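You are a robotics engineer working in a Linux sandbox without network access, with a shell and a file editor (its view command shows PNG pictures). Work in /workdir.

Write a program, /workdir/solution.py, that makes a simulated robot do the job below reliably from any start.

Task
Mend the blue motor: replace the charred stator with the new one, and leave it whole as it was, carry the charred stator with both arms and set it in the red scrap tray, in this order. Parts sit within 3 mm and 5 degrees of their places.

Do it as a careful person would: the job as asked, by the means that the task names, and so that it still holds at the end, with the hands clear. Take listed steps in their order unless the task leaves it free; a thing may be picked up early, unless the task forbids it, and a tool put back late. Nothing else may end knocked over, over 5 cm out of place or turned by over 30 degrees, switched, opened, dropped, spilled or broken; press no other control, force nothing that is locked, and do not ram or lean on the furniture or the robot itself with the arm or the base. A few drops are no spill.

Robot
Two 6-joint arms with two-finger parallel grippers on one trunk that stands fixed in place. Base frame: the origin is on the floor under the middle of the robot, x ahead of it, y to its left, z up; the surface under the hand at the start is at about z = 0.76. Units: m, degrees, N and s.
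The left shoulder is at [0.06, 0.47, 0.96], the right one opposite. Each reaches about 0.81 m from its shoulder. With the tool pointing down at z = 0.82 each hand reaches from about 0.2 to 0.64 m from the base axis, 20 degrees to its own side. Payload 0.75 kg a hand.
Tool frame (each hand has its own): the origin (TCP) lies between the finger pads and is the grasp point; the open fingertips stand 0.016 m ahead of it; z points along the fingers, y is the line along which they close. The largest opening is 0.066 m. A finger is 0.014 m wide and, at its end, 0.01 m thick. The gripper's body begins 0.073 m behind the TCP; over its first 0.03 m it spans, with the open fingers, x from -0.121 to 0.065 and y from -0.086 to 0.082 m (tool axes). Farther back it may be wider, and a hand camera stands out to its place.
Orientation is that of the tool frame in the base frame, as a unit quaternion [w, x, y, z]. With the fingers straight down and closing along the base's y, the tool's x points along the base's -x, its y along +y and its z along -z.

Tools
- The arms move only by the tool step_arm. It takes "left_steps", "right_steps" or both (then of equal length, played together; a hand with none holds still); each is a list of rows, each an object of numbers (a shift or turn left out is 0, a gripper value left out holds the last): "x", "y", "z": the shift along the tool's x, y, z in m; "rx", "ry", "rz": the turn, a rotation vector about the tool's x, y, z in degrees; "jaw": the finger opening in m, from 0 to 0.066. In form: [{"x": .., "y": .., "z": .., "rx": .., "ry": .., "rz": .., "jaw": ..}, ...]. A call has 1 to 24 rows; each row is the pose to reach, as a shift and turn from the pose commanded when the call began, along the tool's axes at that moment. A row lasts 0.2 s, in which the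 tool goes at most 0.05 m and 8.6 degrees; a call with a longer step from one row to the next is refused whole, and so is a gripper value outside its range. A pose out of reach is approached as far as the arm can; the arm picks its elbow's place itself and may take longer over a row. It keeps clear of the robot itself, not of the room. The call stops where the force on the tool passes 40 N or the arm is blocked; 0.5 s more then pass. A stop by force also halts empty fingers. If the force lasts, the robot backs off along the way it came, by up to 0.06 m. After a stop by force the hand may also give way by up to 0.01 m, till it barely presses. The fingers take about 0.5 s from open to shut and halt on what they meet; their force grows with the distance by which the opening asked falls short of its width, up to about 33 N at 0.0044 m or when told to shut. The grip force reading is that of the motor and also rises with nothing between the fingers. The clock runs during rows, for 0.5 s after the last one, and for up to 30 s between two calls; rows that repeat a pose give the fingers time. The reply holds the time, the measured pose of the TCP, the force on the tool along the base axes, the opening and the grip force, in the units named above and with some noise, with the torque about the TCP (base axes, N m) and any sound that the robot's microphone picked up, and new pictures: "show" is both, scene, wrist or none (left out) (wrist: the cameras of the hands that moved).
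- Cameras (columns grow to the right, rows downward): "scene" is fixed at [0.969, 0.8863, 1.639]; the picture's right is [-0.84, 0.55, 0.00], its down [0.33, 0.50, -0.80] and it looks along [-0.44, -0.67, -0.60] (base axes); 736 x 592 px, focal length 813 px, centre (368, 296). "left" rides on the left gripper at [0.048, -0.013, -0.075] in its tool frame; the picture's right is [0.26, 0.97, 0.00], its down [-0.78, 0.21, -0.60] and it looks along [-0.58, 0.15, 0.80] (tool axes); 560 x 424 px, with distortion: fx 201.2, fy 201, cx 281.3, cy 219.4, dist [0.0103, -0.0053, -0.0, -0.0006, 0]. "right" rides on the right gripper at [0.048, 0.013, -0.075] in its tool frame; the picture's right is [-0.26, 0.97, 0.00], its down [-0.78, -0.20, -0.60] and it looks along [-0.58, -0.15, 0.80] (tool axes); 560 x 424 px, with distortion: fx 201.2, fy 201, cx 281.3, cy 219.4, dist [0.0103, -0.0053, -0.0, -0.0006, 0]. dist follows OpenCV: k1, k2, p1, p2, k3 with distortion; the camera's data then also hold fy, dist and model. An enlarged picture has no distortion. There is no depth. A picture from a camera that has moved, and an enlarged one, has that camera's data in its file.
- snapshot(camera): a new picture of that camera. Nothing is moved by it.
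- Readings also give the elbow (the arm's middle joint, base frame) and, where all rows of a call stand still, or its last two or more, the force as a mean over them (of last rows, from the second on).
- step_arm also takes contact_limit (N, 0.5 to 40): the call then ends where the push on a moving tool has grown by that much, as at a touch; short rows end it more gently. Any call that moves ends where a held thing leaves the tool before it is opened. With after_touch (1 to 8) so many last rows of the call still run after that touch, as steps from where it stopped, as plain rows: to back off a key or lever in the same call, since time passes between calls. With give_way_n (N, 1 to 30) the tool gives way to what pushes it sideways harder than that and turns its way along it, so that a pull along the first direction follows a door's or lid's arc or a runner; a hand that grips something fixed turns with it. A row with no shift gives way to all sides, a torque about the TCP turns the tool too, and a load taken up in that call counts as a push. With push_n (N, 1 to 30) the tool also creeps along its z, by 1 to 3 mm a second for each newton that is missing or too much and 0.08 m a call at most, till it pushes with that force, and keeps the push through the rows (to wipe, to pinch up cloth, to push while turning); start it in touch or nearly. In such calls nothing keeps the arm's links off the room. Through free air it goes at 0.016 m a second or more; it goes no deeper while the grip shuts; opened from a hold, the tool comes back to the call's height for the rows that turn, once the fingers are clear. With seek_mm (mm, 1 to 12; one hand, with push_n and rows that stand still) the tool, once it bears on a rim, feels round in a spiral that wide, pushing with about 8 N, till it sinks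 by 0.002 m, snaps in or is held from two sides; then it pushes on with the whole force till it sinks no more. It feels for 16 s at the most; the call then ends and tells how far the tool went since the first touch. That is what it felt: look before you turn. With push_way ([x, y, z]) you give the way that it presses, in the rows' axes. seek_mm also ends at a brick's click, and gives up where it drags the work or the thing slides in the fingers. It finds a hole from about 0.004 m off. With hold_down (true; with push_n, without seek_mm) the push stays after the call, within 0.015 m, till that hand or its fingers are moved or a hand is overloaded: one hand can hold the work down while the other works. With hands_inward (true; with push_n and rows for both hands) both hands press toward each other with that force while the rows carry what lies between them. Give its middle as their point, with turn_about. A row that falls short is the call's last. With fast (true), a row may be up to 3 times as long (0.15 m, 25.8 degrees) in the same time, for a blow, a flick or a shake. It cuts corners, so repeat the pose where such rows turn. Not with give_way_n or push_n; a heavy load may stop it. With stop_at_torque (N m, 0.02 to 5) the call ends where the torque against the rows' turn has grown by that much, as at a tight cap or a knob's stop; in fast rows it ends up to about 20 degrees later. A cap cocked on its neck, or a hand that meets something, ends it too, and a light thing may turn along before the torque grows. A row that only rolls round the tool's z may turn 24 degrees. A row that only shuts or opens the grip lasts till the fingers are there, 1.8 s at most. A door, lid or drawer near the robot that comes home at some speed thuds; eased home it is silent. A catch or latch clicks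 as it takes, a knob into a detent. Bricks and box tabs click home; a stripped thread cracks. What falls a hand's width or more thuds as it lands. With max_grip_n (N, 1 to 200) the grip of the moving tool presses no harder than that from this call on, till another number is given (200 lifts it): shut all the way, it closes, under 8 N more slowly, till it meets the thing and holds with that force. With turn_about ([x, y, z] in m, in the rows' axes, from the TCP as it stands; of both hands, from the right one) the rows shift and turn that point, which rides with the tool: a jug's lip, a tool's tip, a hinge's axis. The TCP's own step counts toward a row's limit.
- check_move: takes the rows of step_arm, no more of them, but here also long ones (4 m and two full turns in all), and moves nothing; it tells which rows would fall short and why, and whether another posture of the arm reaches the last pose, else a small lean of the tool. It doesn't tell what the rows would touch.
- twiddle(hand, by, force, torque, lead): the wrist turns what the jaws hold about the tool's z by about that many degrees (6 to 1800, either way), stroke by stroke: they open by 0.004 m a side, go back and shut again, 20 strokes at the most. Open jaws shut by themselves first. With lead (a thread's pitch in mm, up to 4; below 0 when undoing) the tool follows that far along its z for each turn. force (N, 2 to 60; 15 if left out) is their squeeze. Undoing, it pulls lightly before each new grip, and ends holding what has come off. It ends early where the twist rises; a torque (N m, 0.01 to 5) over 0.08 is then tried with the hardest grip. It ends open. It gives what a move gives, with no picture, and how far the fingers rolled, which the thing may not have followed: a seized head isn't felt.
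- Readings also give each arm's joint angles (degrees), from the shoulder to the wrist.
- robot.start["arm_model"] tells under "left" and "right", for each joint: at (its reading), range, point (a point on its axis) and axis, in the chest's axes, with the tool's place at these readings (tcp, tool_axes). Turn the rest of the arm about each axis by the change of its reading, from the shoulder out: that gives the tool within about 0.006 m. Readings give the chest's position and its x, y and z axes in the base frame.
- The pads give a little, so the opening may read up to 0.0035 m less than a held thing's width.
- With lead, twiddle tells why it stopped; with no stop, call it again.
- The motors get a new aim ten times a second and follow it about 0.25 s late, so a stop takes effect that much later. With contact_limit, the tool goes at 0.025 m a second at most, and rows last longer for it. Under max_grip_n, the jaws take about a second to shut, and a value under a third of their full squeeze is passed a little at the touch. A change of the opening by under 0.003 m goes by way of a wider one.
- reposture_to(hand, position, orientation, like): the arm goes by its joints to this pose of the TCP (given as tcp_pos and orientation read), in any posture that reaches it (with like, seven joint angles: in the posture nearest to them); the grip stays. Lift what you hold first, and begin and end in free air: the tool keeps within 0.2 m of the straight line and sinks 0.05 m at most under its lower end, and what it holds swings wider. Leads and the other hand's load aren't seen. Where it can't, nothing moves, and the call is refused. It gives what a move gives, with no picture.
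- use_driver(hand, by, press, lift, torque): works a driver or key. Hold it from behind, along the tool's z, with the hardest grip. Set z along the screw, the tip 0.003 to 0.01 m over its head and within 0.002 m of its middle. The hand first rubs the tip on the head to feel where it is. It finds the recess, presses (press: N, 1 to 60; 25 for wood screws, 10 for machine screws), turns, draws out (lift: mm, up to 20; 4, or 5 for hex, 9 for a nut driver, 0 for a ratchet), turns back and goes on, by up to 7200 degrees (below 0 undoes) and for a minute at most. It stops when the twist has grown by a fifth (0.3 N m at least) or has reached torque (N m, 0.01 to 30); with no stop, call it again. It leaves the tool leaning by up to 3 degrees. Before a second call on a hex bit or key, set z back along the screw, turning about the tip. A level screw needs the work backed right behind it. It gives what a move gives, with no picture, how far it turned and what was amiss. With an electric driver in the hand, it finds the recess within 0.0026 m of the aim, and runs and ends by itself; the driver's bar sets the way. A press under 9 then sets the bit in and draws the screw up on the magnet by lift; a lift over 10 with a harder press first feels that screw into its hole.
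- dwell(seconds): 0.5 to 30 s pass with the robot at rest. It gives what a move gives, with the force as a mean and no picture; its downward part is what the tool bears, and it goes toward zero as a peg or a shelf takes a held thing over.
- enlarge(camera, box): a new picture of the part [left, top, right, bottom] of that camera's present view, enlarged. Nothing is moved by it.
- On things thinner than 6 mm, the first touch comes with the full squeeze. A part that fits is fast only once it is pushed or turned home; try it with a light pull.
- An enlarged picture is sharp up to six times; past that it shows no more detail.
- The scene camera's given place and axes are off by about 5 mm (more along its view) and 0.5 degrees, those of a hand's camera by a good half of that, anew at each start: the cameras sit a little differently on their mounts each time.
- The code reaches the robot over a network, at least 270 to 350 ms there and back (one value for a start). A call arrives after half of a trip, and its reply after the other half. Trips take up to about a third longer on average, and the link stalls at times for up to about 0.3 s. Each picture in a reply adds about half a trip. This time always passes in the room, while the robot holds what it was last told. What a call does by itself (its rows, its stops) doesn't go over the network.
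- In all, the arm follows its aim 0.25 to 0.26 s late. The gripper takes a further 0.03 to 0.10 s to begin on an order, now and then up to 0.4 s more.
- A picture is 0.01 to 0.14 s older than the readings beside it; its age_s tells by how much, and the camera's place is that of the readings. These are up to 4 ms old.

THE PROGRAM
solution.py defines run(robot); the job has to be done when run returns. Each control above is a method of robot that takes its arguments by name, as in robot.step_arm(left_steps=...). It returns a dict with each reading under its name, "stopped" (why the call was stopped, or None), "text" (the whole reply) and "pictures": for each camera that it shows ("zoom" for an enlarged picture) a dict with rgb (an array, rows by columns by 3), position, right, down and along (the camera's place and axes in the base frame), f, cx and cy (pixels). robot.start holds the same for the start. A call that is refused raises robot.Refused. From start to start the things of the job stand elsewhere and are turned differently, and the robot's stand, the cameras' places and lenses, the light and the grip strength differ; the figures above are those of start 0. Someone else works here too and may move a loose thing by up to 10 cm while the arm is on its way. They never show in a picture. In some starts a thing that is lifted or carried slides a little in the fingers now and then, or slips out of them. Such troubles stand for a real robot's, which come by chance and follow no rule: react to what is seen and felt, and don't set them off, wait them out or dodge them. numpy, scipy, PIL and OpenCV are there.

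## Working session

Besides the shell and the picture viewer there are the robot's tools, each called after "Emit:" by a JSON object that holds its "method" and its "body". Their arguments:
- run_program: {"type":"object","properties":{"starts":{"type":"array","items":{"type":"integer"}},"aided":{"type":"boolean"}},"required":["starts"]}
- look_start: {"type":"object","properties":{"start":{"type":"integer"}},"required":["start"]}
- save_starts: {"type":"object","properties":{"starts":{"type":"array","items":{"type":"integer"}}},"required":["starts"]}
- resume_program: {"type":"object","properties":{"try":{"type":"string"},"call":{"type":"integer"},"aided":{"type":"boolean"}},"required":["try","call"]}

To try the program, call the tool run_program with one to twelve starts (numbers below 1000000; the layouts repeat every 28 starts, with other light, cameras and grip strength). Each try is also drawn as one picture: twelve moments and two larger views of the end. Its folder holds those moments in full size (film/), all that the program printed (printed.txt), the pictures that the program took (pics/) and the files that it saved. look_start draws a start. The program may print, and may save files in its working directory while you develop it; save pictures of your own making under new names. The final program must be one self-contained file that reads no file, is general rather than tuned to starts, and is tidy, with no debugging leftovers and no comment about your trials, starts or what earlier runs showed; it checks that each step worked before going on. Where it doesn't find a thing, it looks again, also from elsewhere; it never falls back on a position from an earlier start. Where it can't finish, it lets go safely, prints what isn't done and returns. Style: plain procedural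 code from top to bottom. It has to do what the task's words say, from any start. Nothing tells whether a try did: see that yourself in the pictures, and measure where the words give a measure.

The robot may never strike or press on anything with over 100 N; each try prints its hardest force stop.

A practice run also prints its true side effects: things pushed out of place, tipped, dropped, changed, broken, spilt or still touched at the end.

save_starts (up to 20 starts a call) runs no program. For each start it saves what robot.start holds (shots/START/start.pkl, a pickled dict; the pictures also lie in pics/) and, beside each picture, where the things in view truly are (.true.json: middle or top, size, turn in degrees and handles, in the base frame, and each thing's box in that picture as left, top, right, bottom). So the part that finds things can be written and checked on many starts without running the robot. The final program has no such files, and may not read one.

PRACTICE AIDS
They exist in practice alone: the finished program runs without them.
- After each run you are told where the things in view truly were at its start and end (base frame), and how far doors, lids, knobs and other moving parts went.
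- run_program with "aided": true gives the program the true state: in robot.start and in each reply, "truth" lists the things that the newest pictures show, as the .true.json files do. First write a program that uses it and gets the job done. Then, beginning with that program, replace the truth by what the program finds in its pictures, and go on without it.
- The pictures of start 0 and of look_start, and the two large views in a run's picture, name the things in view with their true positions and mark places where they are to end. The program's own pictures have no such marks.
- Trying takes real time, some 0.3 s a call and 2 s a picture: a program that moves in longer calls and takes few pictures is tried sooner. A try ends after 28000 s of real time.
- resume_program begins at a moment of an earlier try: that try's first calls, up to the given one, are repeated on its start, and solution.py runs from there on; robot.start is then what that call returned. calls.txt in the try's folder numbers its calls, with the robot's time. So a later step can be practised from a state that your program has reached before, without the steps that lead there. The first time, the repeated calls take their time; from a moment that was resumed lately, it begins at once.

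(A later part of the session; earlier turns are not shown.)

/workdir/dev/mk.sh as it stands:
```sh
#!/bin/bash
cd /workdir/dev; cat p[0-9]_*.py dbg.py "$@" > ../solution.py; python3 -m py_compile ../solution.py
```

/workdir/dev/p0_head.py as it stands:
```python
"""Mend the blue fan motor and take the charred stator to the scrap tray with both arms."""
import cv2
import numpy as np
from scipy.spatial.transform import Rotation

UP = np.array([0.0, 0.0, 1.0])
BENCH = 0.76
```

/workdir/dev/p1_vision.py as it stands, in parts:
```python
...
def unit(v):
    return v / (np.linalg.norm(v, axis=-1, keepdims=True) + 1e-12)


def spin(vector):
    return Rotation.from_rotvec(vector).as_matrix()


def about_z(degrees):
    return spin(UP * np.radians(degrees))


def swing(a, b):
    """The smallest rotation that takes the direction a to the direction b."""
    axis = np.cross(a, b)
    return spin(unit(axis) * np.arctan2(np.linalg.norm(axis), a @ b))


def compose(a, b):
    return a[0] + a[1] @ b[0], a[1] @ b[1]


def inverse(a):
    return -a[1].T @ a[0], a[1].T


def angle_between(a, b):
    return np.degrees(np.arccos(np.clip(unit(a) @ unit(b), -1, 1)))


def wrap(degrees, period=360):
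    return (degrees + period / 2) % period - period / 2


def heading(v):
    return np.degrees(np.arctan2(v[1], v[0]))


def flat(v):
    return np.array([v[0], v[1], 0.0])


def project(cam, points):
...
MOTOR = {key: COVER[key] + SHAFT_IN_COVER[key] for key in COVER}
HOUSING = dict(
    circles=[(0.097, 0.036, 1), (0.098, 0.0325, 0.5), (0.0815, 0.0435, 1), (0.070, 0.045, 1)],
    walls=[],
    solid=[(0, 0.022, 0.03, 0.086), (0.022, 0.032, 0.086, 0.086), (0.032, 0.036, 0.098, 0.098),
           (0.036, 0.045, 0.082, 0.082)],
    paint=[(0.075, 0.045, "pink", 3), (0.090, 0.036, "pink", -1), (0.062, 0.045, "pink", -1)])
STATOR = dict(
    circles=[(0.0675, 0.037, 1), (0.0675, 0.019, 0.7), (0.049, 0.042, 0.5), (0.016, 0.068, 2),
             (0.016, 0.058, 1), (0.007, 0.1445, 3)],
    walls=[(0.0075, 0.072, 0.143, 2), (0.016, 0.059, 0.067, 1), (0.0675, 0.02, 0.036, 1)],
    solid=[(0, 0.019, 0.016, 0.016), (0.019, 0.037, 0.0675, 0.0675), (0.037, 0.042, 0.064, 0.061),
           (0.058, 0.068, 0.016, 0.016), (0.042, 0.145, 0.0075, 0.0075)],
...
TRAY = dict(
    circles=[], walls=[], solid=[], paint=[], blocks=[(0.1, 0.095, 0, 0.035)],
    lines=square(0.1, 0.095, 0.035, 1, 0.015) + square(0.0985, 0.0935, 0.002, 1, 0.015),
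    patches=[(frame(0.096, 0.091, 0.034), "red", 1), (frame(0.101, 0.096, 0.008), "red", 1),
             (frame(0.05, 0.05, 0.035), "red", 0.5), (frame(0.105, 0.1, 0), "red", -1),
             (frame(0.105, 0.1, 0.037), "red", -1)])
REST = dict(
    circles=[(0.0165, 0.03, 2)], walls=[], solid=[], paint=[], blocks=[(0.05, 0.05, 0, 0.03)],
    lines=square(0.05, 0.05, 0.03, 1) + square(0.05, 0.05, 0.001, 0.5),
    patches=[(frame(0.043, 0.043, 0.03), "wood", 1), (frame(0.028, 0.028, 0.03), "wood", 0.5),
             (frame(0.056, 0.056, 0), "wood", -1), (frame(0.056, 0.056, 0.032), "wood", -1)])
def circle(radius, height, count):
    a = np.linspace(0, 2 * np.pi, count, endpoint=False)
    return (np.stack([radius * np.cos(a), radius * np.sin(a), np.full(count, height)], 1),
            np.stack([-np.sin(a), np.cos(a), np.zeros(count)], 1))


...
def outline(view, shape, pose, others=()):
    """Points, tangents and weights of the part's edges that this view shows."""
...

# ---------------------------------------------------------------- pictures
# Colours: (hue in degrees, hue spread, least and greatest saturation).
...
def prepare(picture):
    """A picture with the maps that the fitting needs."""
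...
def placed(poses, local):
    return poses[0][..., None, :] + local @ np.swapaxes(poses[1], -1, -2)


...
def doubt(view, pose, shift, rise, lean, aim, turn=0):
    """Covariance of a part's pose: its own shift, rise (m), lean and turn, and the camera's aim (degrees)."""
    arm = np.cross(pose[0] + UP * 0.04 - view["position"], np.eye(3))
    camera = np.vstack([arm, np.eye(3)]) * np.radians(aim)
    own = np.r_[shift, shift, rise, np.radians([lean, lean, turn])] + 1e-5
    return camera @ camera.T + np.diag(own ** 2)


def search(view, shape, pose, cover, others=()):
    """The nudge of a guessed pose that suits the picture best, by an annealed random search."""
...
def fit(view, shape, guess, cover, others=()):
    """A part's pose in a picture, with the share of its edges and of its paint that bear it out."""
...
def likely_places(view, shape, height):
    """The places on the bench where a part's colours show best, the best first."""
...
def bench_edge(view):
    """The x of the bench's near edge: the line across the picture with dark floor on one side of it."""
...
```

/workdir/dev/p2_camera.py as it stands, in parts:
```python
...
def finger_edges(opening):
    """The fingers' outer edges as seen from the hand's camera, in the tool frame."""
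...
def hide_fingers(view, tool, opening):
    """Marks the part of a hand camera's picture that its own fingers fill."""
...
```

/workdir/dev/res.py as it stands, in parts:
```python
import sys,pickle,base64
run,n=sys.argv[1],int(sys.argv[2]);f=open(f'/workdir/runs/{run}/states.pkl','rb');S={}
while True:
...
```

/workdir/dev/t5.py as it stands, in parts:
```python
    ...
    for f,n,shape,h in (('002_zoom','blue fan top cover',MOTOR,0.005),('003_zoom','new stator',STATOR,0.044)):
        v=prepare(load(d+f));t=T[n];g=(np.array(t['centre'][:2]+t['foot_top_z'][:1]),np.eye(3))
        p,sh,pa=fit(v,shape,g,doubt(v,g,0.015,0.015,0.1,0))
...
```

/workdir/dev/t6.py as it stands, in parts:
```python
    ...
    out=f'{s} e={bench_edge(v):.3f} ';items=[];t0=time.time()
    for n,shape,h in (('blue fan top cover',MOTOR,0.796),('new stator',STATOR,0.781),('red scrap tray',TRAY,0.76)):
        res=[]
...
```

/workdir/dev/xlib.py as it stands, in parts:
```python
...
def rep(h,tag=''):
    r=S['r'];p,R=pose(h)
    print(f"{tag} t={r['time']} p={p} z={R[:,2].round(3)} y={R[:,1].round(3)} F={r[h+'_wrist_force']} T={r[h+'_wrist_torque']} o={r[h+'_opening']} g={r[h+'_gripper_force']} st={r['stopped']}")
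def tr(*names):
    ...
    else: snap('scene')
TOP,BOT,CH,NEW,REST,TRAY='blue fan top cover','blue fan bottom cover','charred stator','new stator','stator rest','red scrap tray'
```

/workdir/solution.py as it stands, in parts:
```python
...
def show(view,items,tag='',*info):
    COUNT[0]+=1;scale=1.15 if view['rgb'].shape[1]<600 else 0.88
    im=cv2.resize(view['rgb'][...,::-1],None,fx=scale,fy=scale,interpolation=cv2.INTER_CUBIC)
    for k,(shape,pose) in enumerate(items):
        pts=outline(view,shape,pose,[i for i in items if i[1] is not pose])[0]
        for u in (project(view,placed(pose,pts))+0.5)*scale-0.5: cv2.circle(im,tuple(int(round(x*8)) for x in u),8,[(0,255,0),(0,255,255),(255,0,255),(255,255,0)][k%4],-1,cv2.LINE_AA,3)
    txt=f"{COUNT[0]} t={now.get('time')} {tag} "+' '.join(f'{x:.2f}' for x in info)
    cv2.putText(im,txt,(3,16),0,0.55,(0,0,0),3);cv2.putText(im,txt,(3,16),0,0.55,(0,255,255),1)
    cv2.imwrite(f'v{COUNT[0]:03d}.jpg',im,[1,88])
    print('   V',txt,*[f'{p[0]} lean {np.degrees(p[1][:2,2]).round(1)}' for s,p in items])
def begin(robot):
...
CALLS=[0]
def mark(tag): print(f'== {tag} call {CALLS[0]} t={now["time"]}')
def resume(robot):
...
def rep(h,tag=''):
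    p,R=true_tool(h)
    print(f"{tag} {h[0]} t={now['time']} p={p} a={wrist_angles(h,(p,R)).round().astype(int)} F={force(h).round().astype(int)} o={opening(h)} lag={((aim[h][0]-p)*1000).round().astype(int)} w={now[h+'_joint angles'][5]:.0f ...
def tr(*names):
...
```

View /workdir/dev/m1.png

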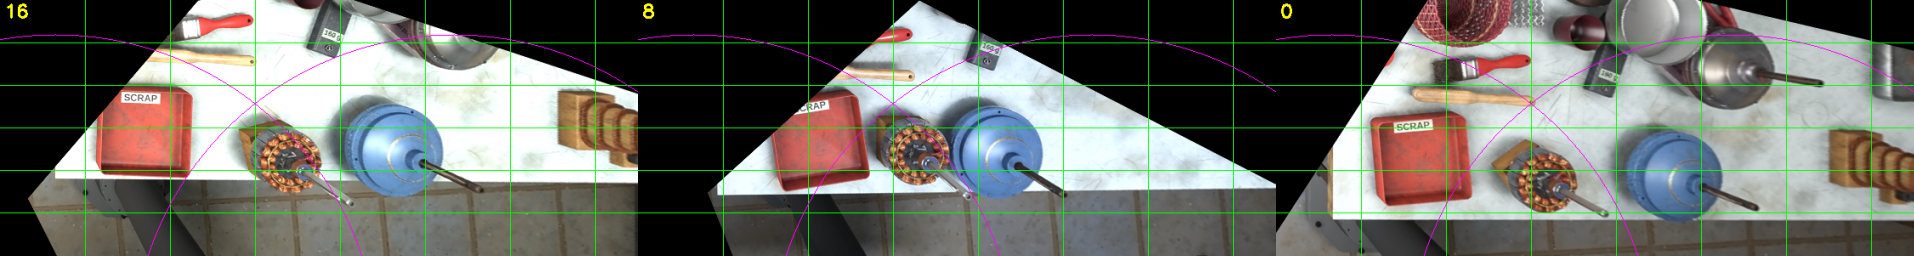

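```bash
cd /workdir; sed -i 's/^import cv2$/import re\n\nimport cv2/' dev/p0_head.py; cat > dev/p3_motion.py <<'EOF'
# ---------------------------------------------------------------- the robot

SHOULDER = {"left": np.array([0.06, 0.47, 0.96]), "right": np.array([0.06, -0.47, 0.96])}
BOTH = ("left", "right")
OPEN = 0.066
CRUISE = 1.02   # the height at which an empty hand clears every part
now = {}        # the robot's newest readings
aim = {}        # by hand: the pose last commanded
mount = {}      # by hand: how far its fingers lie from where its camera's data put them
slant = {}      # by hand: the rotation, in its own axes, from its orientation as read to its true one
world = {}      # what has been found out about the bench and the things on it


def require(condition, trouble):
    if not condition:
        raise RuntimeError(trouble)


def note(reply):
    now.update(reply)
    log_reply(reply)  #D
    return reply


def tool(hand):
    w, x, y, z = now[hand + "_orientation"]
    return np.array(now[hand + "_tcp_pos"]), Rotation.from_quat([x, y, z, w]).as_matrix()


def true_tool(hand):
    return tool(hand)[0], tool(hand)[1] @ slant[hand]


def opening(hand):
    return now[hand + "_opening"]


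def middle(hands):
    return np.mean([tool(hand)[0] for hand in hands], 0)


def sag(hands):
    """How far the hands hang under their commands: the more they bear, the farther."""
    return np.mean([aim[hand][0][2] - tool(hand)[0][2] for hand in hands])


def pointing(yaw, pitch):
    """Fingers pitched forward from straight down, toward the heading yaw, closing level."""
    return about_z(yaw) @ spin([0, -np.radians(pitch), 0]) @ np.diag([-1.0, 1.0, -1.0])


def outward(hand, point):
    return unit(flat(point - SHOULDER[hand]))


def facing(hand, point, pitch):
    """A hand's pose at a point, pitched in its arm's plane."""
    return point, pointing(heading(outward(hand, point)), pitch)


def arm_shape(hand, pose):
    """How far the wrist is from the shoulder, and how much it is bent down, for a hand's pose."""
    wrist = pose[0] - 0.2 * pose[1][:, 2] - SHOULDER[hand]
    span = np.linalg.norm(wrist)
    forearm = 90 + np.degrees(np.arcsin(wrist[2] / span) - np.arccos(min(span / 0.606, 1)))
    return span, forearm - angle_between(pose[1][:, 2], -UP)


def easy_pitch(hand, point, least=5):
    """The steepest pitch with which the arm reaches a point without stretching out."""
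    return next((pitch for pitch in range(least, 62) if arm_shape(hand, facing(hand, point, pitch))[0] < 0.555), 62)


def bent_pitch(hand, point):
    """The flattest pitch with which the wrist is still clearly bent down at a point."""
    return next((pitch for pitch in range(62, 0, -1) if arm_shape(hand, facing(hand, point, pitch))[1] > 10), 0)


def level_pitch(hand, point):
    """A nearly level pitch with which the wrist is clearly bent up at a point."""
    return next((pitch for pitch in range(76, 84) if arm_shape(hand, facing(hand, point, pitch))[1] < -8), 84)


def wrist_angles(hand, pose):
    """Pitch (below zero), lean out of the arm's plane, and roll of a hand's pose."""
    return Rotation.from_matrix(facing(hand, pose[0], 0)[1].T @ pose[1]).as_euler("YXZ", degrees=True)


def wrist_pose(hand, point, angles):
    return point, facing(hand, point, 0)[1] @ Rotation.from_euler("YXZ", angles, degrees=True).as_matrix()


def in_plane(hand, point, turn):
    """A well pitched hand is yawed into its arm's plane: a nearly straight wrist can't lean out of it."""
    if turn[2, 2] > -0.87:
        turn = about_z(heading(outward(hand, point)) - heading(turn[:, 2])) @ turn
    return point, turn


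def command(robot, targets, speed, jaw=None, **options):
    """Sends the hands together to commanded poses, at so many m a row; tells why they stopped short."""
    ends, count = {}, 1
    for hand, target in targets.items():
        ends[hand] = a, b = wrist_angles(hand, aim[hand]), wrist_angles(hand, target)
        turn = np.linalg.norm(b - a) + 1.2 * angle_between(outward(hand, target[0]), outward(hand, aim[hand][0]))
        count = int(np.ceil(max(count, np.linalg.norm(target[0] - aim[hand][0]) / speed, turn / 7.5)))
    steps, paths = {}, {}
    for hand, (a, b) in ends.items():
        start, way = aim[hand][0], targets[hand][0] - aim[hand][0]
        paths[hand] = [wrist_pose(hand, start + part * way, a + part * (b - a))
                       for part in np.arange(min(count, 24) + 1) / count]
        steps[hand + "_steps"] = rows = []
        for pose in paths[hand][1:]:
            by, turn = compose(inverse(aim[hand]), pose)
            rows.append(dict(zip(("x", "y", "z", "rx", "ry", "rz"),
                                 np.r_[by, Rotation.from_matrix(turn).as_rotvec(degrees=True)].tolist())))
        if jaw is not None:
            rows[0]["jaw"] = jaw
    reply = note(robot.step_arm(**steps, **options))
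    short = re.search(r"(\w+) hand out of reach.*?row (\d+)", reply["text"])
    for hand, path in paths.items():
        aim[hand] = tool(hand) if reply["stopped"] else path[int(short[2]) - (short[1] == hand) if short else -1]
    if reply["stopped"] or short or count <= 24:
        return reply["stopped"] or (short and short[0])
    return command(robot, targets, speed, **options)


def move(robot, goals, speed=0.025, **options):
    """Takes the hands to true poses, allowing for how they trail their commands."""
    targets = {}
    for hand, (point, turn) in goals.items():
        here, present = true_tool(hand)
        targets[hand] = in_plane(hand, aim[hand][0] + point - here, turn @ present.T @ aim[hand][1])
    return command(robot, targets, speed, **options)


def settle(robot, goals, tolerance=0.002, speed=0.012, jaw=None):
    """Takes the hands through free air to true poses, and makes up for what they fall short."""
    for _ in range(5):
        move(robot, goals, speed, jaw=jaw)
        require(not now["stopped"], f"a hand met something ({now['stopped']})")
        jaw, miss = None, max(np.linalg.norm(tool(hand)[0] - goals[hand][0]) for hand in goals)
        if miss < tolerance:
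            return
    require(miss < tolerance + 0.007, "a hand doesn't get to its place")


def shift(robot, hands, by, speed=0.004):
    """Shifts the hands' commands by a vector."""
    return command(robot, {hand: in_plane(hand, aim[hand][0] + by, aim[hand][1]) for hand in hands}, speed)


def jaws(robot, hands, width):
    command(robot, {hand: aim[hand] for hand in hands}, 1, width)


def relax(robot, hands):
    """Takes the strain out of the arms, so that the hands neither push nor pull."""
    command(robot, {hand: in_plane(hand, tool(hand)[0] + UP * 0.005, tool(hand)[1]) for hand in hands}, 0.01)


def travel(robot, hand, pose):
    """Takes an empty hand up, and then across to a place over a pose."""
    point, turn = true_tool(hand)
    if point[2] < CRUISE - 0.04:
        point = flat(point) + UP * CRUISE
        pitch = angle_between(turn[:, 2], -UP)
        if pitch < easy_pitch(hand, point):
            turn = spin(turn[:, 1] * np.radians(pitch - easy_pitch(hand, point))) @ turn
        move(robot, {hand: (point, turn)}, 0.02)
        require(tool(hand)[0][2] > CRUISE - 0.06, "a hand doesn't come up")
    point, turn = in_plane(hand, flat(pose[0]) + UP * max(pose[0][2], CRUISE), pose[1] @ slant[hand].T)
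    like = list(now[hand + "_joint angles"][:4]) + [0, float(arm_shape(hand, (point, turn))[1]), 0]
    note(robot.reposture_to(hand=hand, position=point.tolist(), like=like,
                            orientation=np.roll(Rotation.from_matrix(turn).as_quat(), 1).tolist()))
    aim[hand] = tool(hand) if now["stopped"] else (point, turn)
    require(not now["stopped"], f"a hand met something ({now['stopped']})")


def stand_by(robot):
    """Takes both hands to their own sides, clear of the things and of the scene camera's view."""
    for hand in sorted(BOTH, key=lambda hand: -tool(hand)[0][2]):
        pose = facing(hand, SHOULDER[hand] * [1, 0.75, 1] + [0.28, 0, 0.09], 10)
        if np.linalg.norm(tool(hand)[0] - pose[0]) > 0.04:
            travel(robot, hand, pose)
EOF
cat > dev/p4_look.py <<'EOF'
# ---------------------------------------------------------------- looking

def upright(point):
    return point, np.eye(3)


def has_corners(shape):
    return "blocks" in shape


def scene_view(robot, point=None, half=0.14):
    """The scene camera's picture, or an enlarged one around a point, placed as the hands found it."""
    if point is None:
        picture = note(robot.snapshot(camera="scene"))["pictures"]["scene"]
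        world["camera"] = {key: picture[key] for key in ("position", "right", "down", "along", "f", "cx", "cy")}
        world["corner"] = np.array(picture["rgb"].shape[1::-1])
    else:
        camera, point = world["camera"], point - world["offset"]
        size = camera["f"] * half / ((point - camera["position"]) @ camera["along"]) * np.array([1, 0.8])
        corner = np.clip(project(camera, point) - size, 0, world["corner"] - 2 * size)
        box = [int(x) for x in np.r_[corner, corner + 2 * size]]
        picture = note(robot.enlarge(camera="scene", box=box))["pictures"]["zoom"]
    return prepare(dict(picture, position=picture["position"] + world["offset"]))


def locate(view, shape, guess, unsure=0.012, lean=0.2, others=()):
    """A part's pose in a scene picture, at the height of the guess, and how well the picture bears it out."""
    cover = doubt(view, guess, unsure, 0.008, lean, 0, 14 * has_corners(shape))
    pose, share, paint = fit(view, shape, guess, cover, others)
    show(view, [(shape, pose)], "scene", share, paint)  #D
    ray = pose[0] + pose[1][:, 2] * 0.04 - view["position"]
    return (pose[0] + ray * (guess[0][2] - pose[0][2]) / ray[2], pose[1]), share + paint


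def find(robot, name, shape, height, others=()):
    """The pose of a standing part: where it was last, else wherever the scene camera shows it."""
    half = 0.2 if shape is TRAY else 0.15
    guesses = [(flat(world[name][0]) + UP * height, world[name][1])] if name in world else []
    for again in range(3):
        for guess in guesses:
            view = scene_view(robot, guess[0] + UP * 0.04, half)
            pose, merit = locate(view, shape, guess, others=others)
            if merit > 1.1:
                world[name], world["view"] = pose, view
                log_found(name, pose)  #D
                return pose
        require(again < 2, f"the {name} isn't seen")
        view = scene_view(robot)
        guesses = [(place, world[name][1] if name in world else about_z(90))
                   for place in likely_places(view, shape, height)
                   if all(np.linalg.norm(flat(place - other[1][0])) > 0.06 for other in others if other[0] is shape)]


def hand_view(robot, hand):
    """A new picture from a hand's camera, placed by the fingers' mount and the hand's true orientation."""
    view = prepare(note(robot.snapshot(camera=hand))["pictures"][hand])
    point, turn = tool(hand)
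    error = turn @ slant[hand] @ turn.T
    view["position"] = point + error @ (view["position"] - point - turn @ mount[hand])
    for axis in ("right", "down", "along"):
        view[axis] = error @ view[axis]
    hide_fingers(view, true_tool(hand), opening(hand))
    return view


def calibrate_mount(hand, picture):
    point, turn = tool(hand)
    pose = fit(prepare(picture), finger_edges(opening(hand)), (point, turn), np.diag([0.003] * 3 + [1e-4] * 3) ** 2)[0]
    mount[hand] = (pose[0] - point) @ turn


def sight(robot, hand, shape, guess, rough=False, others=()):
    """Where an upright part stands for this hand; its uprightness corrects the hand's slant."""
    view = hand_view(robot, hand)
    cover = doubt(view, guess, 0.02 if rough else 0.005, 0.008 if rough else 0.004, 0.3, 3 if rough else 1.5,
                  4 * has_corners(shape))
    pose, share, paint = fit(view, shape, guess, cover, others)
    show(view, [(shape, pose)], hand, share, paint)  #D
    require(share > 0.35 and share + paint > 0.8, f"the {hand} hand doesn't see its part")
    level = swing(pose[1][:, 2], UP)
    slant[hand] = tool(hand)[1].T @ level @ true_tool(hand)[1]
    return tool(hand)[0] + level @ (pose[0] - tool(hand)[0]), level @ pose[1]
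EOF
cat > dev/p5_hands.py <<'EOF'
# ---------------------------------------------------------------- gripping and dragging

HIGH_GRIP, LOW_GRIP = 0.134, 0.087      # where the hands hold a stator's shaft, over its foot


def grip_pitch(hand, point, level):
    return level_pitch(hand, flat(point) + UP * 0.89) if level else bent_pitch(hand, flat(point) + UP * 0.89)


def shaft_pose(hand, foot, height, level, back=0.0):
    """A hand's pose for gripping a shaft from the side, or that far back from it."""
    point = foot + UP * (height + back * 0.4) - back * outward(hand, foot)
    turn = facing(hand, point, grip_pitch(hand, point, level))[1]
    return point - 0.002 * turn[:, 0], turn


def near_shaft(robot, foot, grips):
    """Brings the hands close to a stator; tells where each sees its foot. grips: by hand, (height, level)."""
    seen = {hand: foot for hand in grips}
    for hand in grips:
        travel(robot, hand, shaft_pose(hand, foot, *grips[hand], 0.13))
    for back in (0.12, 0.05):
        settle(robot, {hand: shaft_pose(hand, seen[hand], *grips[hand], back) for hand in grips}, 0.02, 0.02, 0.04)
        seen = {hand: sight(robot, hand, STATOR, upright(seen[hand]), back > 0.1)[0] for hand in grips}
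    return seen


def grip_shaft(robot, foot, grips):
    seen = near_shaft(robot, foot, grips)
    settle(robot, {hand: shaft_pose(hand, seen[hand], *grips[hand], 0.02) for hand in grips}, 0.02)
    seen = {hand: sight(robot, hand, STATOR, upright(seen[hand]))[0] for hand in grips}
    settle(robot, {hand: shaft_pose(hand, seen[hand], *grips[hand]) for hand in grips}, 0.0025)
    for hand in grips: rep(hand, "at shaft", shaft_pose(hand, seen[hand], *grips[hand])[0])  #D
    jaws(robot, grips, 0)
    require(all(0.012 < opening(hand) < 0.017 for hand in grips), "the fingers missed the shaft")


def leave_shaft(robot, hands):
    relax(robot, hands)
    jaws(robot, hands, 0.04)
    move(robot, {hand: (tool(hand)[0] + UP * 0.035 - 0.07 * outward(hand, tool(hand)[0]), true_tool(hand)[1])
                 for hand in hands}, 0.012)


def touch_down(robot, hand, point, press=0.008):
    """Lowers a hand over a point until it bears on what is under it."""
    for _ in range(10):
        before = tool(hand)[0]
        shift(robot, [hand], 0.8 * flat(point - before) - UP * 0.006)
        rep(hand, "down")  #D
        if tool(hand)[0][2] > before[2] - 0.002 and sag([hand]) < -press:
            return
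    require(False, "the fingers find nothing to bear on")


def grip_hub(robot, shape, foot, pitch):
    """Grips the cover's hub from above with the right hand; tells where that hand saw the cover's foot."""
    hand = "right"
    for height in (0.2, 0.14, 0.075):
        point = foot + UP * height
        pose = facing(hand, point, max(pitch, easy_pitch(hand, point)))
        if height == 0.2:
            travel(robot, hand, pose)
        settle(robot, {hand: pose}, 0.02, 0.02, OPEN)
        foot = sight(robot, hand, shape, upright(foot), height == 0.2)[0]
    turn = facing(hand, foot, pitch)[1]
    point = foot + UP * 0.036 - 0.011 * turn[:, 2] - 0.0034 * turn[:, 0]
    settle(robot, {hand: (point + UP * 0.006, turn)}, jaw=0.056)
    touch_down(robot, hand, point, 0.005)
    jaws(robot, [hand], 0)
    rep(hand, "hub")  #D
    require(0.04 < opening(hand) < 0.047, "the fingers missed the cover's hub")
    return foot


def slide(robot, hand, by, twist=0.0):
    """Drags what a hand holds over the bench, and then takes the sideways strain out of the arm."""
    goal, turn = tool(hand)[0] + by, about_z(twist) @ true_tool(hand)[1]
    for gain in (1.0, 0.7, 0.7, 0.8, 1.0, 1.0, 1.0):
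        miss = flat(goal - tool(hand)[0])
        if np.linalg.norm(miss) < 0.0035:
            break
        stopped = move(robot, {hand: (tool(hand)[0] + gain * miss, turn)}, 0.004)
        rep(hand, "slide", goal)  #D
        if stopped:
            break
    shift(robot, [hand], flat(tool(hand)[0] - aim[hand][0]), 0.01)


def drag_tray(robot, tray, by, twist=0.0, others=()):
    """Pinches the tray's left wall, where the pull passes through its middle, and drags it."""
    hand, ahead = "left", np.clip(0.1 * by[0] / (by[1] + 1e-9), -0.03, 0.06)

    def pinch_pose(pose, height, back=0.0):
        turn = about_z(wrap(heading(pose[1][:, 0]), 90))
        return pose[0] + turn @ [ahead - back, 0.0985 - back / 2, height], turn @ pointing(0, 24)

    travel(robot, hand, pinch_pose(tray, 0.2, 0.13))
    for height, back in ((0.2, 0.13), (0.11, 0.05)):
        settle(robot, {hand: pinch_pose(tray, height, back * (not others))}, 0.02, 0.02, 0.034)
        tray = sight(robot, hand, TRAY, tray, height == 0.2, others)
    settle(robot, {hand: pinch_pose(tray, 0.065)}, 0.003, 0.02)
    settle(robot, {hand: pinch_pose(tray, 0.031)}, 0.003, 0.008)
    jaws(robot, [hand], 0)
    rep(hand, "tray")  #D
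    require(0.0012 < opening(hand) < 0.007, "the fingers missed the tray's wall")
    lever = flat(tool(hand)[0] - tray[0])
    slide(robot, hand, by + about_z(twist) @ lever - lever, twist)
    jaws(robot, [hand], 0.02)


def drag_empty_rest(robot, rest, by):
    """Sets the shut fingertips in the rest's hole and drags it."""
    hand = "left" if rest[0][1] + by[1] / 2 > 0 else "right"
    pitch = max(easy_pitch(hand, point + UP * 0.04) for point in (rest[0], rest[0] + by))
    for height, back in ((0.16, 0.09), (0.09, 0.03)):
        pose = facing(hand, rest[0] + UP * height - back * outward(hand, rest[0]), pitch)
        if height == 0.16:
            travel(robot, hand, pose)
        settle(robot, {hand: pose}, 0.02, 0.02, OPEN)
        rest = sight(robot, hand, REST, rest, height == 0.16)
    turn = facing(hand, rest[0], pitch)[1]
    point = rest[0] + UP * 0.03 - 0.012 * turn[:, 2] - 0.0034 * turn[:, 0]
    settle(robot, {hand: (point + UP * 0.012, turn)}, 0.003, jaw=0.0)
    touch_down(robot, hand, point, 0.006)
    slide(robot, hand, by)


# ---------------------------------------------------------------- carrying
# A load is a dict: its hands, the upper one of them, their offset from its foot and their wrist angles.

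def carried(load):
    """Where the foot of a load is."""
    return middle(load["hands"]) - load["offset"]


def glide(robot, load, by, speed=0.003):
    """Shifts a load. A cover keeps its turn; round a shaft the hands follow their arms."""
    goals = {}
    for hand in load["hands"]:
        point = tool(hand)[0] + by
        if "turn" not in load and np.linalg.norm(by[:2]) > 0.02:
            load[hand][0] = -grip_pitch(hand, point, hand != load["upper"])
        goals[hand] = (point, load["turn"]) if "turn" in load else wrist_pose(hand, point, load[hand])
    stopped = move(robot, goals, speed)
    log_glide(load)  #D
    require(all(opening(hand) > load["width"] for hand in goals), "the load slipped out of the fingers")
    return stopped


def take_stator(robot, name, foot, upper):
    lower = "left" if upper == "right" else "right"
    grip_shaft(robot, foot, {upper: (HIGH_GRIP, False), lower: (LOW_GRIP, True)})
    load = {hand: wrist_angles(hand, true_tool(hand)) for hand in BOTH}
    world["load"] = dict(load, name=name, hands=BOTH, upper=upper, offset=middle(BOTH) - foot, width=0.011)
    return world["load"]


def hoist(robot, load, height):
    """Lifts by short steps. Far out the shoulders can't lift a stator, so the elbows do, on a slant away from them."""
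    start = carried(load)
    far = sum(np.linalg.norm(flat(start - SHOULDER[hand])) for hand in load["hands"]) > 1.29
    for _ in range(16):
        foot = carried(load)
        if foot[2] > height - 0.003:
            return
        rise = min(height - foot[2] + 0.002, 0.048 - sag(load["hands"]), 0.022)
        drift = flat(start - foot) + outward(load["upper"], start) * 0.5 * far * (foot[2] + 0.012 - start[2])
        glide(robot, load, UP * rise + 0.7 * drift, 0.004)
    require(False, "the load doesn't come up")


def carry(robot, load, target, tolerance=0.003, stride=0.06, speed=0.003):
    """Takes a load level to a place."""
    for _ in range(12):
        miss = target - carried(load)
        distance = np.linalg.norm(miss[:2])
        if distance < tolerance:
            return
        rise = np.clip(miss[2], -0.004, min(0.01, 0.045 - sag(load["hands"])))
        glide(robot, load, flat(miss) * min(1, stride / distance) + UP * rise, speed)
    require(distance < 0.01, "the load doesn't get to its place")


def lower(robot, load, target, stride=0.025):
    """Lowers a load over a place until it stands on something; tells how far over that place its foot is."""
    for _ in range(24):
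        before = carried(load)
        step = np.clip(before[2] - target[2] - 0.004, 0.007, stride)
        glide(robot, load, 0.7 * flat(target - before) - UP * step)
        if carried(load)[2] > before[2] - 0.002 and sag(load["hands"]) < -0.006:
            break
    return carried(load)[2] - target[2]
EOF
cat > dev/p6_job.py <<'EOF'
# ---------------------------------------------------------------- the job
# The heights of the parts' feet.

IN_MOTOR, ON_REST, IN_TRAY, ON_MOTOR = 0.765, 0.781, 0.764, 0.796


def spot(name, height=BENCH):
    """A working place. Both arms can lift a stator only close to the bench's edge, midway between them."""
    ahead, left = dict(motor=([0.05, 0.045, 0.035], [-0.15, -0.135, -0.125]),
                       rest=([0.165, 0.155, 0.145], [-0.005, 0.01, 0.02]),
                       cover=([0.11, 0.11, 0.11], [-0.38, -0.37, -0.36]),
                       aside=([0.04, 0.035, 0.025], [0.085, 0.095, 0.105]),
                       waiting=([0.035, 0.03, 0.025], [-0.02, -0.02, -0.025]),
                       tray=([0.07, 0.06, 0.045], [0.185, 0.175, 0.16]))[name]
    edge, edges = world["edge"], [0.388, 0.438, 0.488]
    return np.array([edge + np.interp(edge, edges, ahead), np.interp(edge, edges, left), height])


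def gap(a, b):
    return np.linalg.norm(flat(a - b))


def get_bearings(robot):
    """Ties the scene camera to the hands by the new stator, which all three see, and finds the bench's edge."""
    scene_view(robot)
    foot = find(robot, "new stator", STATOR, ON_REST)[0]
    seen = near_shaft(robot, foot, {hand: (HIGH_GRIP, False) for hand in BOTH})
    offset = flat(np.mean(list(seen.values()), 0) - find(robot, "new stator", STATOR, ON_REST)[0])
    require(np.linalg.norm(offset) < 0.06, "the cameras disagree about the new stator")
    world["offset"] = world["offset"] + offset
    world["new stator"] = upright(world["new stator"][0] + offset)
    stand_by(robot)
    world["edge"] = bench_edge(scene_view(robot))
    print("offset", offset, "edge", world["edge"], seen)  #D
    return True


def clear_tray(robot):
    """Drags the tray left of the place where the charred stator is set aside."""
    tray = find(robot, "tray", TRAY, BENCH)
    world.setdefault("tray's home", tray)
    yaw = np.radians(wrap(heading(tray[1][:, 0]), 90))
    least = spot("aside")[1] + 0.18 + 0.1 * abs(np.sin(yaw))
    if tray[0][1] > least - 0.006:
        return True
    drag_tray(robot, tray, np.array([0, least + 0.006 - tray[0][1], 0]))


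def push_rest_back(robot):
    """Drags the new stator, on its rest, behind the places where the motor and the charred stator will stand."""
    foot = find(robot, "new stator", STATOR, ON_REST)[0]
    world.setdefault("rest's home", flat(foot) + UP * BENCH)
    if gap(foot, spot("rest")) < 0.009:
        return True
    grip_shaft(robot, foot, {"left": (LOW_GRIP, False)})
    slide(robot, "left", flat(spot("rest") - foot))
    leave_shaft(robot, ["left"])


def take_cover(robot, shape, foot, pitch):
    grip_hub(robot, shape, foot, pitch)
    world["load"] = dict(name="cover", hands=["right"], upper="right", offset=tool("right")[0] - foot,
                         turn=true_tool("right")[1], width=0.038)
    return world["load"]


def open_motor(robot):
    """Drags the motor between the arms, pulls its cover off and lays that aside."""
    foot = find(robot, "motor", MOTOR, ON_MOTOR)[0]
    world.setdefault("motor's home", foot)
    target = spot("motor", ON_MOTOR) + 0.5 * flat(world["new stator"][0] - spot("rest"))
    pitch = max(easy_pitch("right", foot + UP * 0.05), easy_pitch("right", target + UP * 0.19))
    load = take_cover(robot, MOTOR, foot, pitch)
    slide(robot, "right", target - foot)
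    mark("pop")  #D
    for _ in range(12):
        seat = carried(load)
        glide(robot, load, UP * 0.006 + 0.4 * flat(target - seat))
        if carried(load)[2] > ON_MOTOR + 0.003:
            break
    world["housing"] = upright(flat(seat) + UP * BENCH)
    for height in (0.012, 0.03, 0.06, 0.1, 0.135):
        glide(robot, load, flat(seat - carried(load)) + UP * (ON_MOTOR + height - carried(load)[2]), 0.005)
    hoist(robot, load, ON_MOTOR + 0.13)
    carry(robot, load, spot("cover", ON_MOTOR + 0.135), 0.01, 0.3, 0.01)
    glide(robot, load, spot("cover", BENCH + 0.025) - carried(load), 0.01)
    lower(robot, load, spot("cover"))
    world["cover"] = upright(carried(load))
    jaws(robot, ["right"], 0.06)
    world["load"], world["charred stator"] = None, world["housing"]
    return True


def shift_stator(robot, name, height, target, upper, clearance):
    """Carries a stator with both hands from where it stands, at that height, to a place."""
    foot = find(robot, name, STATOR, height)[0]
    load = take_stator(robot, name, foot, upper)
    mark("gripped")  #D
    hoist(robot, load, clearance)
    carry(robot, load, flat(target) + UP * clearance)
    lower(robot, load, target)
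    world[name] = upright(carried(load))
    leave_shaft(robot, BOTH)
    world["load"] = None


def take_out_charred(robot):
    find(robot, "housing", HOUSING, BENCH)  #D
    shift_stator(robot, "charred stator", IN_MOTOR, spot("aside"), "right", 0.82)
    return True


def put_in_new(robot):
    seat = find(robot, "housing", HOUSING, BENCH)[0] + UP * (IN_MOTOR - BENCH)
    foot = find(robot, "new stator", STATOR, ON_REST)[0]
    world["rest"] = upright(flat(foot) + UP * BENCH)
    load = take_stator(robot, "new stator", foot, "left")
    mark("gripped")  #D
    hoist(robot, load, 0.82)
    carry(robot, load, flat(seat) + UP * 0.82)
    mark("over")  #D
    for _ in range(3):
        glide(robot, load, 0.7 * flat(seat - carried(load)) + UP * (0.798 - carried(load)[2]))
    pose, merit = locate(scene_view(robot, seat + UP * 0.07), STATOR, upright(carried(load)), 0.006, 2)
    print("hover", pose[0], carried(load), seat, merit)  #D
    load["offset"] = middle(BOTH) - (pose[0] + flat(pose[1][:, 2]) * 0.02)
    carry(robot, load, flat(seat) + UP * 0.798, 0.0015)
    print("left over", lower(robot, load, seat, 0.008))  #D
    world["new stator"] = upright(carried(load))
    leave_shaft(robot, BOTH)
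    world["load"] = None
    return True
EOF
cat > dev/dbg.py <<'EOF'
# ---- development only
np.set_printoptions(precision=4,suppress=True,linewidth=200)
TRUTH={};COUNT=[0]
TOP,BOT,CH,NEW,REST_,TRAY_='blue fan top cover','blue fan bottom cover','charred stator','new stator','stator rest','red scrap tray'
NAMES={'motor':TOP,'cover':TOP,'housing':BOT,'charred stator':CH,'new stator':NEW,'rest':REST_,'tray':TRAY_}
import builtins,pickle,base64
def print(*a):
    with open('log.txt','a') as f: builtins.print(*a,file=f)
def log_reply(r):
    for t in r.get('truth') or []: TRUTH[t['name']]=t
    if r.get('stopped'): print('   STOP',r['time'],r['stopped'][:200])
    for l in r.get('text','').split('\n'):
        if l and not re.match(r'(time|left_|right_|chest|left joints|right joints|picture|truth)',l): print('   TEXT',r['time'],l[:200])
def tfoot(n):
    t=TRUTH[n];return np.array([t['centre'][0],t['centre'][1],t['foot_top_z'][0]])
def tline(*names):
    return ' | '.join(f"{n.replace('blue fan ','').replace('stator rest','rest')[:4]} {tfoot(n)} y{TRUTH[n].get('yaw'):.0f} t{TRUTH[n].get('tilt')}" for n in names if n in TRUTH)
def tr(*names): print('     T',tline(*names))
def force(h): return np.array(now[h+'_wrist_force'])
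def rep(h,tag='',*more):
    p,R=true_tool(h)
    print(f"{tag} {h[0]} t={now['time']} p={p} a={wrist_angles(h,(p,R)).round().astype(int)} F={force(h).round().astype(int)} o={opening(h)} lag={((aim[h][0]-p)*1000).round().astype(int)} w={now[h+'_joint angles'][5]:.0f}",*more)
def log_glide(load):
    print(f"  g {CALLS[0]} {carried(load)}",*[f"{h[0]} F{force(h).round().astype(int)} lag{((aim[h][0]-tool(h)[0])*1000).round().astype(int)} o{opening(h)*1000:.1f}" for h in load['hands']],'T',tline(NAMES[load['name']],BOT))
def log_found(name,pose):
    print('   FOUND',name,pose[0],f'{heading(pose[1][:,0]):.0f}','T',tline(NAMES[name]))
def show(view,items,tag='',*info):
    COUNT[0]+=1;scale=1.15 if view['rgb'].shape[1]<600 else 0.88
    im=cv2.resize(view['rgb'][...,::-1],None,fx=scale,fy=scale,interpolation=cv2.INTER_CUBIC)
    for k,(shape,pose) in enumerate(items):
        pts=outline(view,shape,pose,[i for i in items if i[1] is not pose])[0]
        for u in (project(view,placed(pose,pts))+0.5)*scale-0.5: cv2.circle(im,tuple(int(round(x*8)) for x in u),8,[(0,255,0),(0,255,255),(255,0,255),(255,255,0)][k%4],-1,cv2.LINE_AA,3)
    txt=f"{COUNT[0]} c{CALLS[0]} {tag} "+' '.join(f'{x:.2f}' for x in info)
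    cv2.putText(im,txt,(3,im.shape[0]-8),0,0.55,(0,0,0),3);cv2.putText(im,txt,(3,im.shape[0]-8),0,0.55,(0,255,255),1)
    cv2.imwrite(f'v{COUNT[0]:03d}.jpg',im,[1,88])
    print('   V',txt,*[f'{p[0]} lean {np.degrees(p[1][:2,2]).round(1)}' for s,p in items])
RESUME=None;CALLS=[0]
class Proxy:
    def __init__(s,robot,n=0): s.robot=robot;s.n=n;s.start=robot.start;s.Refused=robot.Refused
    def __getattr__(s,name):
        def f(**kw):
            blob=pickle.dumps(dict(aim=aim,mount=mount,slant=slant,world={k:v for k,v in world.items() if k!='view'},TRUTH=TRUTH,COUNT=COUNT[0]))
            with open('states.pkl','ab') as o: pickle.dump((s.n,blob),o)
            s.n+=1;CALLS[0]=s.n
            return getattr(s.robot,name)(**kw)
        return f
def mark(tag): print(f'== {tag} call {CALLS[0]} t={now["time"]}',tline(TOP,BOT,CH,NEW,REST_,TRAY_))
def resume(robot):
    n,blob=RESUME;st=pickle.loads(base64.b64decode(blob))
    aim.update(st['aim']);mount.update(st['mount']);slant.update(st['slant']);TRUTH.update(st['TRUTH']);COUNT[0]=st['COUNT'];world.update(st['world']);CALLS[0]=n;note(robot.start)
    return Proxy(robot,n)
def begin(robot):
    note(robot.start);world.update(offset=np.zeros(3),load=None)
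    for h in BOTH:
        slant[h]=np.eye(3);aim[h]=tool(h);calibrate_mount(h,robot.start['pictures'][h])
    return Proxy(robot)
def steps(robot,*todo):
    import traceback
    try:
        for step in todo:
            for k in range(3):
                mark(step.__name__);stand_by(robot)
                if step(robot): break
        stand_by(robot);robot.snapshot(camera='scene');mark('end')
    except Exception as e: print('FAILED',traceback.format_exc()[-600:]);mark('failed');robot.dwell(seconds=0.5)
EOF
cat > dev/e13.py <<'EOF'
def run(robot):
    steps(begin(robot),get_bearings,clear_tray,push_rest_back,open_motor,take_out_charred,put_in_new)
EOF
dev/mk.sh e13.py
```

```text
(no output)
```

Emit:
{"method": "run_program", "body": {"starts": [8,0], "aided": true}}

```text
start 8: the program ran to its end; ended at 6 s after 4 calls; force stops 0; side effects: none; picture: runs/028_start8/film.png
truly, at the start (base frame, m): blue fan bottom cover middle [0.558, -0.193, 0.778], turned -92.0 degrees; new stator middle [0.571, -0.003, 0.853], turned -91.0 degrees; blue fan top cover middle [0.558, -0.193, 0.818], turned -92.0 degrees; charred stator middle [0.558, -0.193, 0.837], turned -92.0 degrees; scrap top [0.581, 0.195, 0.764], turned -82.0 degrees; stator rest middle [0.571, -0.003, 0.775], turned -91.0 degrees; red scrap tray middle [0.581, 0.195, 0.777], turned -82.0 degrees
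truly, at the end (base frame, m): blue fan bottom cover middle [0.558, -0.193, 0.778], turned -92.0 degrees; new stator middle [0.571, -0.003, 0.853], turned -91.0 degrees; blue fan top cover middle [0.558, -0.193, 0.818], turned -92.0 degrees; charred stator middle [0.558, -0.193, 0.837], turned -92.0 degrees; scrap top [0.581, 0.195, 0.764], turned -82.0 degrees; red scrap tray middle [0.581, 0.195, 0.777], turned -82.0 degrees

start 0: the program ran to its end; ended at 6 s after 4 calls; force stops 0; side effects: none; picture: runs/028_start0/film.png
truly, at the start (base frame, m): blue fan bottom cover middle [0.511, -0.281, 0.778], turned -90.0 degrees; new stator middle [0.509, 0.032, 0.853], turned -55.0 degrees; blue fan top cover middle [0.511, -0.281, 0.818], turned -90.0 degrees; charred stator middle [0.511, -0.281, 0.837], turned -90.0 degrees; scrap top [0.544, 0.28, 0.764], turned -85.0 degrees; stator rest middle [0.509, 0.032, 0.775], turned -55.0 degrees; red scrap tray middle [0.544, 0.28, 0.777], turned -85.0 degrees; grey fan top cover middle [0.758, -0.378, 0.833], turned 130.0 degrees; wire brush middle [0.685, 0.17, 0.78], turned 87.0 degrees; grey fan stator middle [0.758, -0.378, 0.853], turned 130.0 degrees; grey fan bottom cover middle [0.758, -0.378, 0.794], turned 130.0 degrees; tare key middle [0.704, -0.142, 0.781], slid to -0.0 (shut 0.0, open 0.002)
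truly, at the end (base frame, m): blue fan bottom cover middle [0.511, -0.281, 0.778], turned -90.0 degrees; new stator middle [0.509, 0.032, 0.853], turned -55.0 degrees; blue fan top cover middle [0.511, -0.281, 0.818], turned -90.0 degrees; charred stator middle [0.511, -0.281, 0.837], turned -90.0 degrees; scrap top [0.544, 0.28, 0.764], turned -85.0 degrees; red scrap tray middle [0.544, 0.28, 0.777], turned -85.0 degrees
truly, parts that move: tare key slides from 0 (shut) to 2 (open) mm: -0 at the start, -0 to -0 on the way, -0 at the end
```

```bash
cd /workdir; cat runs/028_start8/log.txt | cut -c1-250
```

```text
== get_bearings call 0 t=0.0 top  [ 0.558 -0.193  0.796] y-92 t0 | bott [ 0.558 -0.193  0.76 ] y-92 t0 | char [ 0.558 -0.193  0.765] y-92 t0 | new  [ 0.571 -0.003  0.781] y-91 t0 | rest [ 0.571 -0.003  0.76 ] y-91 t0 | red  [0.581 0.195 0.76 ] y-82 t
FAILED t)
    ~~~~~~~~~~^^^^^^^
  File "solution.py", line 595, in scene_view
    picture = note(robot.snapshot(camera="scene"))["pictures"]["scene"]
              ~~~~^^^^^^^^^^^^^^^^^^^^^^^^^^^^^^^^
  File "solution.py", line 417, in note
    log_reply(reply)  #D
    ~~~~~~~~~^^^^^^^
  File "solution.py", line 1001, in log_reply
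    if l and not re.match(r'(time|left_|right_|chest|left joints|right joints|picture|truth)',l): print('   TEXT',r['time'],l[:200])
                                                                                                                  ~^^^^^^^^
KeyError: 'time'

== failed call 3 t=3.8 top  [ 0.558 -0.193  0.796] y-92 t0 | bott [ 0.558 -0.193  0.76 ] y-92 t0 | char [ 0.558 -0.193  0.765] y-92 t0 | new  [ 0.571 -0.003  0.781] y-91 t0 | rest [ 0.571 -0.003  0.76 ] y-91 t0 | red  [0.581 0.195 0.76 ] y-82 t0
```

```bash
cd /workdir; sed -i "s/print('   TEXT',r\['time'\],l\[:200\])/r.get('time') and print('   TEXT',r['time'],l[:200])/" dev/dbg.py; dev/mk.sh e13.py
```

```text
(no output)
```

Emit:
{"method": "run_program", "body": {"starts": [8,0], "aided": true}}

```text
start 8: the program ran to its end; ended at 354 s after 202 calls; force stops 2, the hardest at 40 N; side effects: none; picture: runs/029_start8/film.png
truly, at the start (base frame, m): blue fan bottom cover middle [0.558, -0.193, 0.778], turned -92.0 degrees; new stator middle [0.571, -0.003, 0.853], turned -91.0 degrees; blue fan top cover middle [0.558, -0.193, 0.818], turned -92.0 degrees; charred stator middle [0.558, -0.193, 0.837], turned -92.0 degrees; scrap top [0.581, 0.195, 0.764], turned -82.0 degrees; stator rest middle [0.571, -0.003, 0.775], turned -91.0 degrees; red scrap tray middle [0.581, 0.195, 0.777], turned -82.0 degrees
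truly, at the end (base frame, m): blue fan bottom cover middle [0.474, -0.231, 0.778], turned -98.0 degrees; new stator middle [0.502, -0.089, 0.845], turned -86.0 degrees; blue fan rotor ring middle [0.474, -0.231, 0.793], turned -98.0 degrees; blue fan top cover middle [0.551, -0.375, 0.782], turned -93.0 degrees; charred stator middle [0.474, -0.231, 0.837], turned -96.0 degrees; scrap top [0.581, 0.292, 0.764], turned -81.0 degrees; red scrap tray middle [0.581, 0.292, 0.777], turned -81.0 degrees
truly, parts that move: tare key slides from 0 (shut) to 2 (open) mm: -0 at the start, -0 to -0 on the way, -0 at the end

start 0: the program ran to its end; ended at 295 s after 176 calls; force stops 0; side effects: none; picture: runs/029_start0/film.png
truly, at the start (base frame, m): blue fan bottom cover middle [0.511, -0.281, 0.778], turned -90.0 degrees; new stator middle [0.509, 0.032, 0.853], turned -55.0 degrees; blue fan top cover middle [0.511, -0.281, 0.818], turned -90.0 degrees; charred stator middle [0.511, -0.281, 0.837], turned -90.0 degrees; scrap top [0.544, 0.28, 0.764], turned -85.0 degrees; stator rest middle [0.509, 0.032, 0.775], turned -55.0 degrees; red scrap tray middle [0.544, 0.28, 0.777], turned -85.0 degrees; grey fan top cover middle [0.758, -0.378, 0.833], turned 130.0 degrees; wire brush middle [0.685, 0.17, 0.78], turned 87.0 degrees; grey fan stator middle [0.758, -0.378, 0.853], turned 130.0 degrees; grey fan bottom cover middle [0.758, -0.378, 0.794], turned 130.0 degrees; tare key middle [0.704, -0.142, 0.781], slid to -0.0 (shut 0.0, open 0.002)
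truly, at the end (base frame, m): blue fan bottom cover middle [0.429, -0.153, 0.778], turned -89.0 degrees; new stator middle [0.43, -0.145, 0.841], turned -72.0 degrees; blue fan rotor ring middle [0.429, -0.153, 0.793], turned -89.0 degrees; blue fan top cover middle [0.505, -0.375, 0.782], turned -88.0 degrees; charred stator middle [0.434, 0.086, 0.832], turned -80.0 degrees; scrap top [0.544, 0.28, 0.764], turned -85.0 degrees; red scrap tray middle [0.544, 0.28, 0.777], turned -85.0 degrees
truly, parts that move: tare key slides from 0 (shut) to 2 (open) mm: -0 at the start, -0 to -0 on the way, -0 at the end; turn counter turns from 0 (shut) to 360 (open) degrees: 0 at the start, 0 to 0 on the way, 0 at the end; combination pliers handle turns from 0 (shut) to 32 (open) degrees: 0 at the start, 0 to 0 on the way, 0 at the end
```

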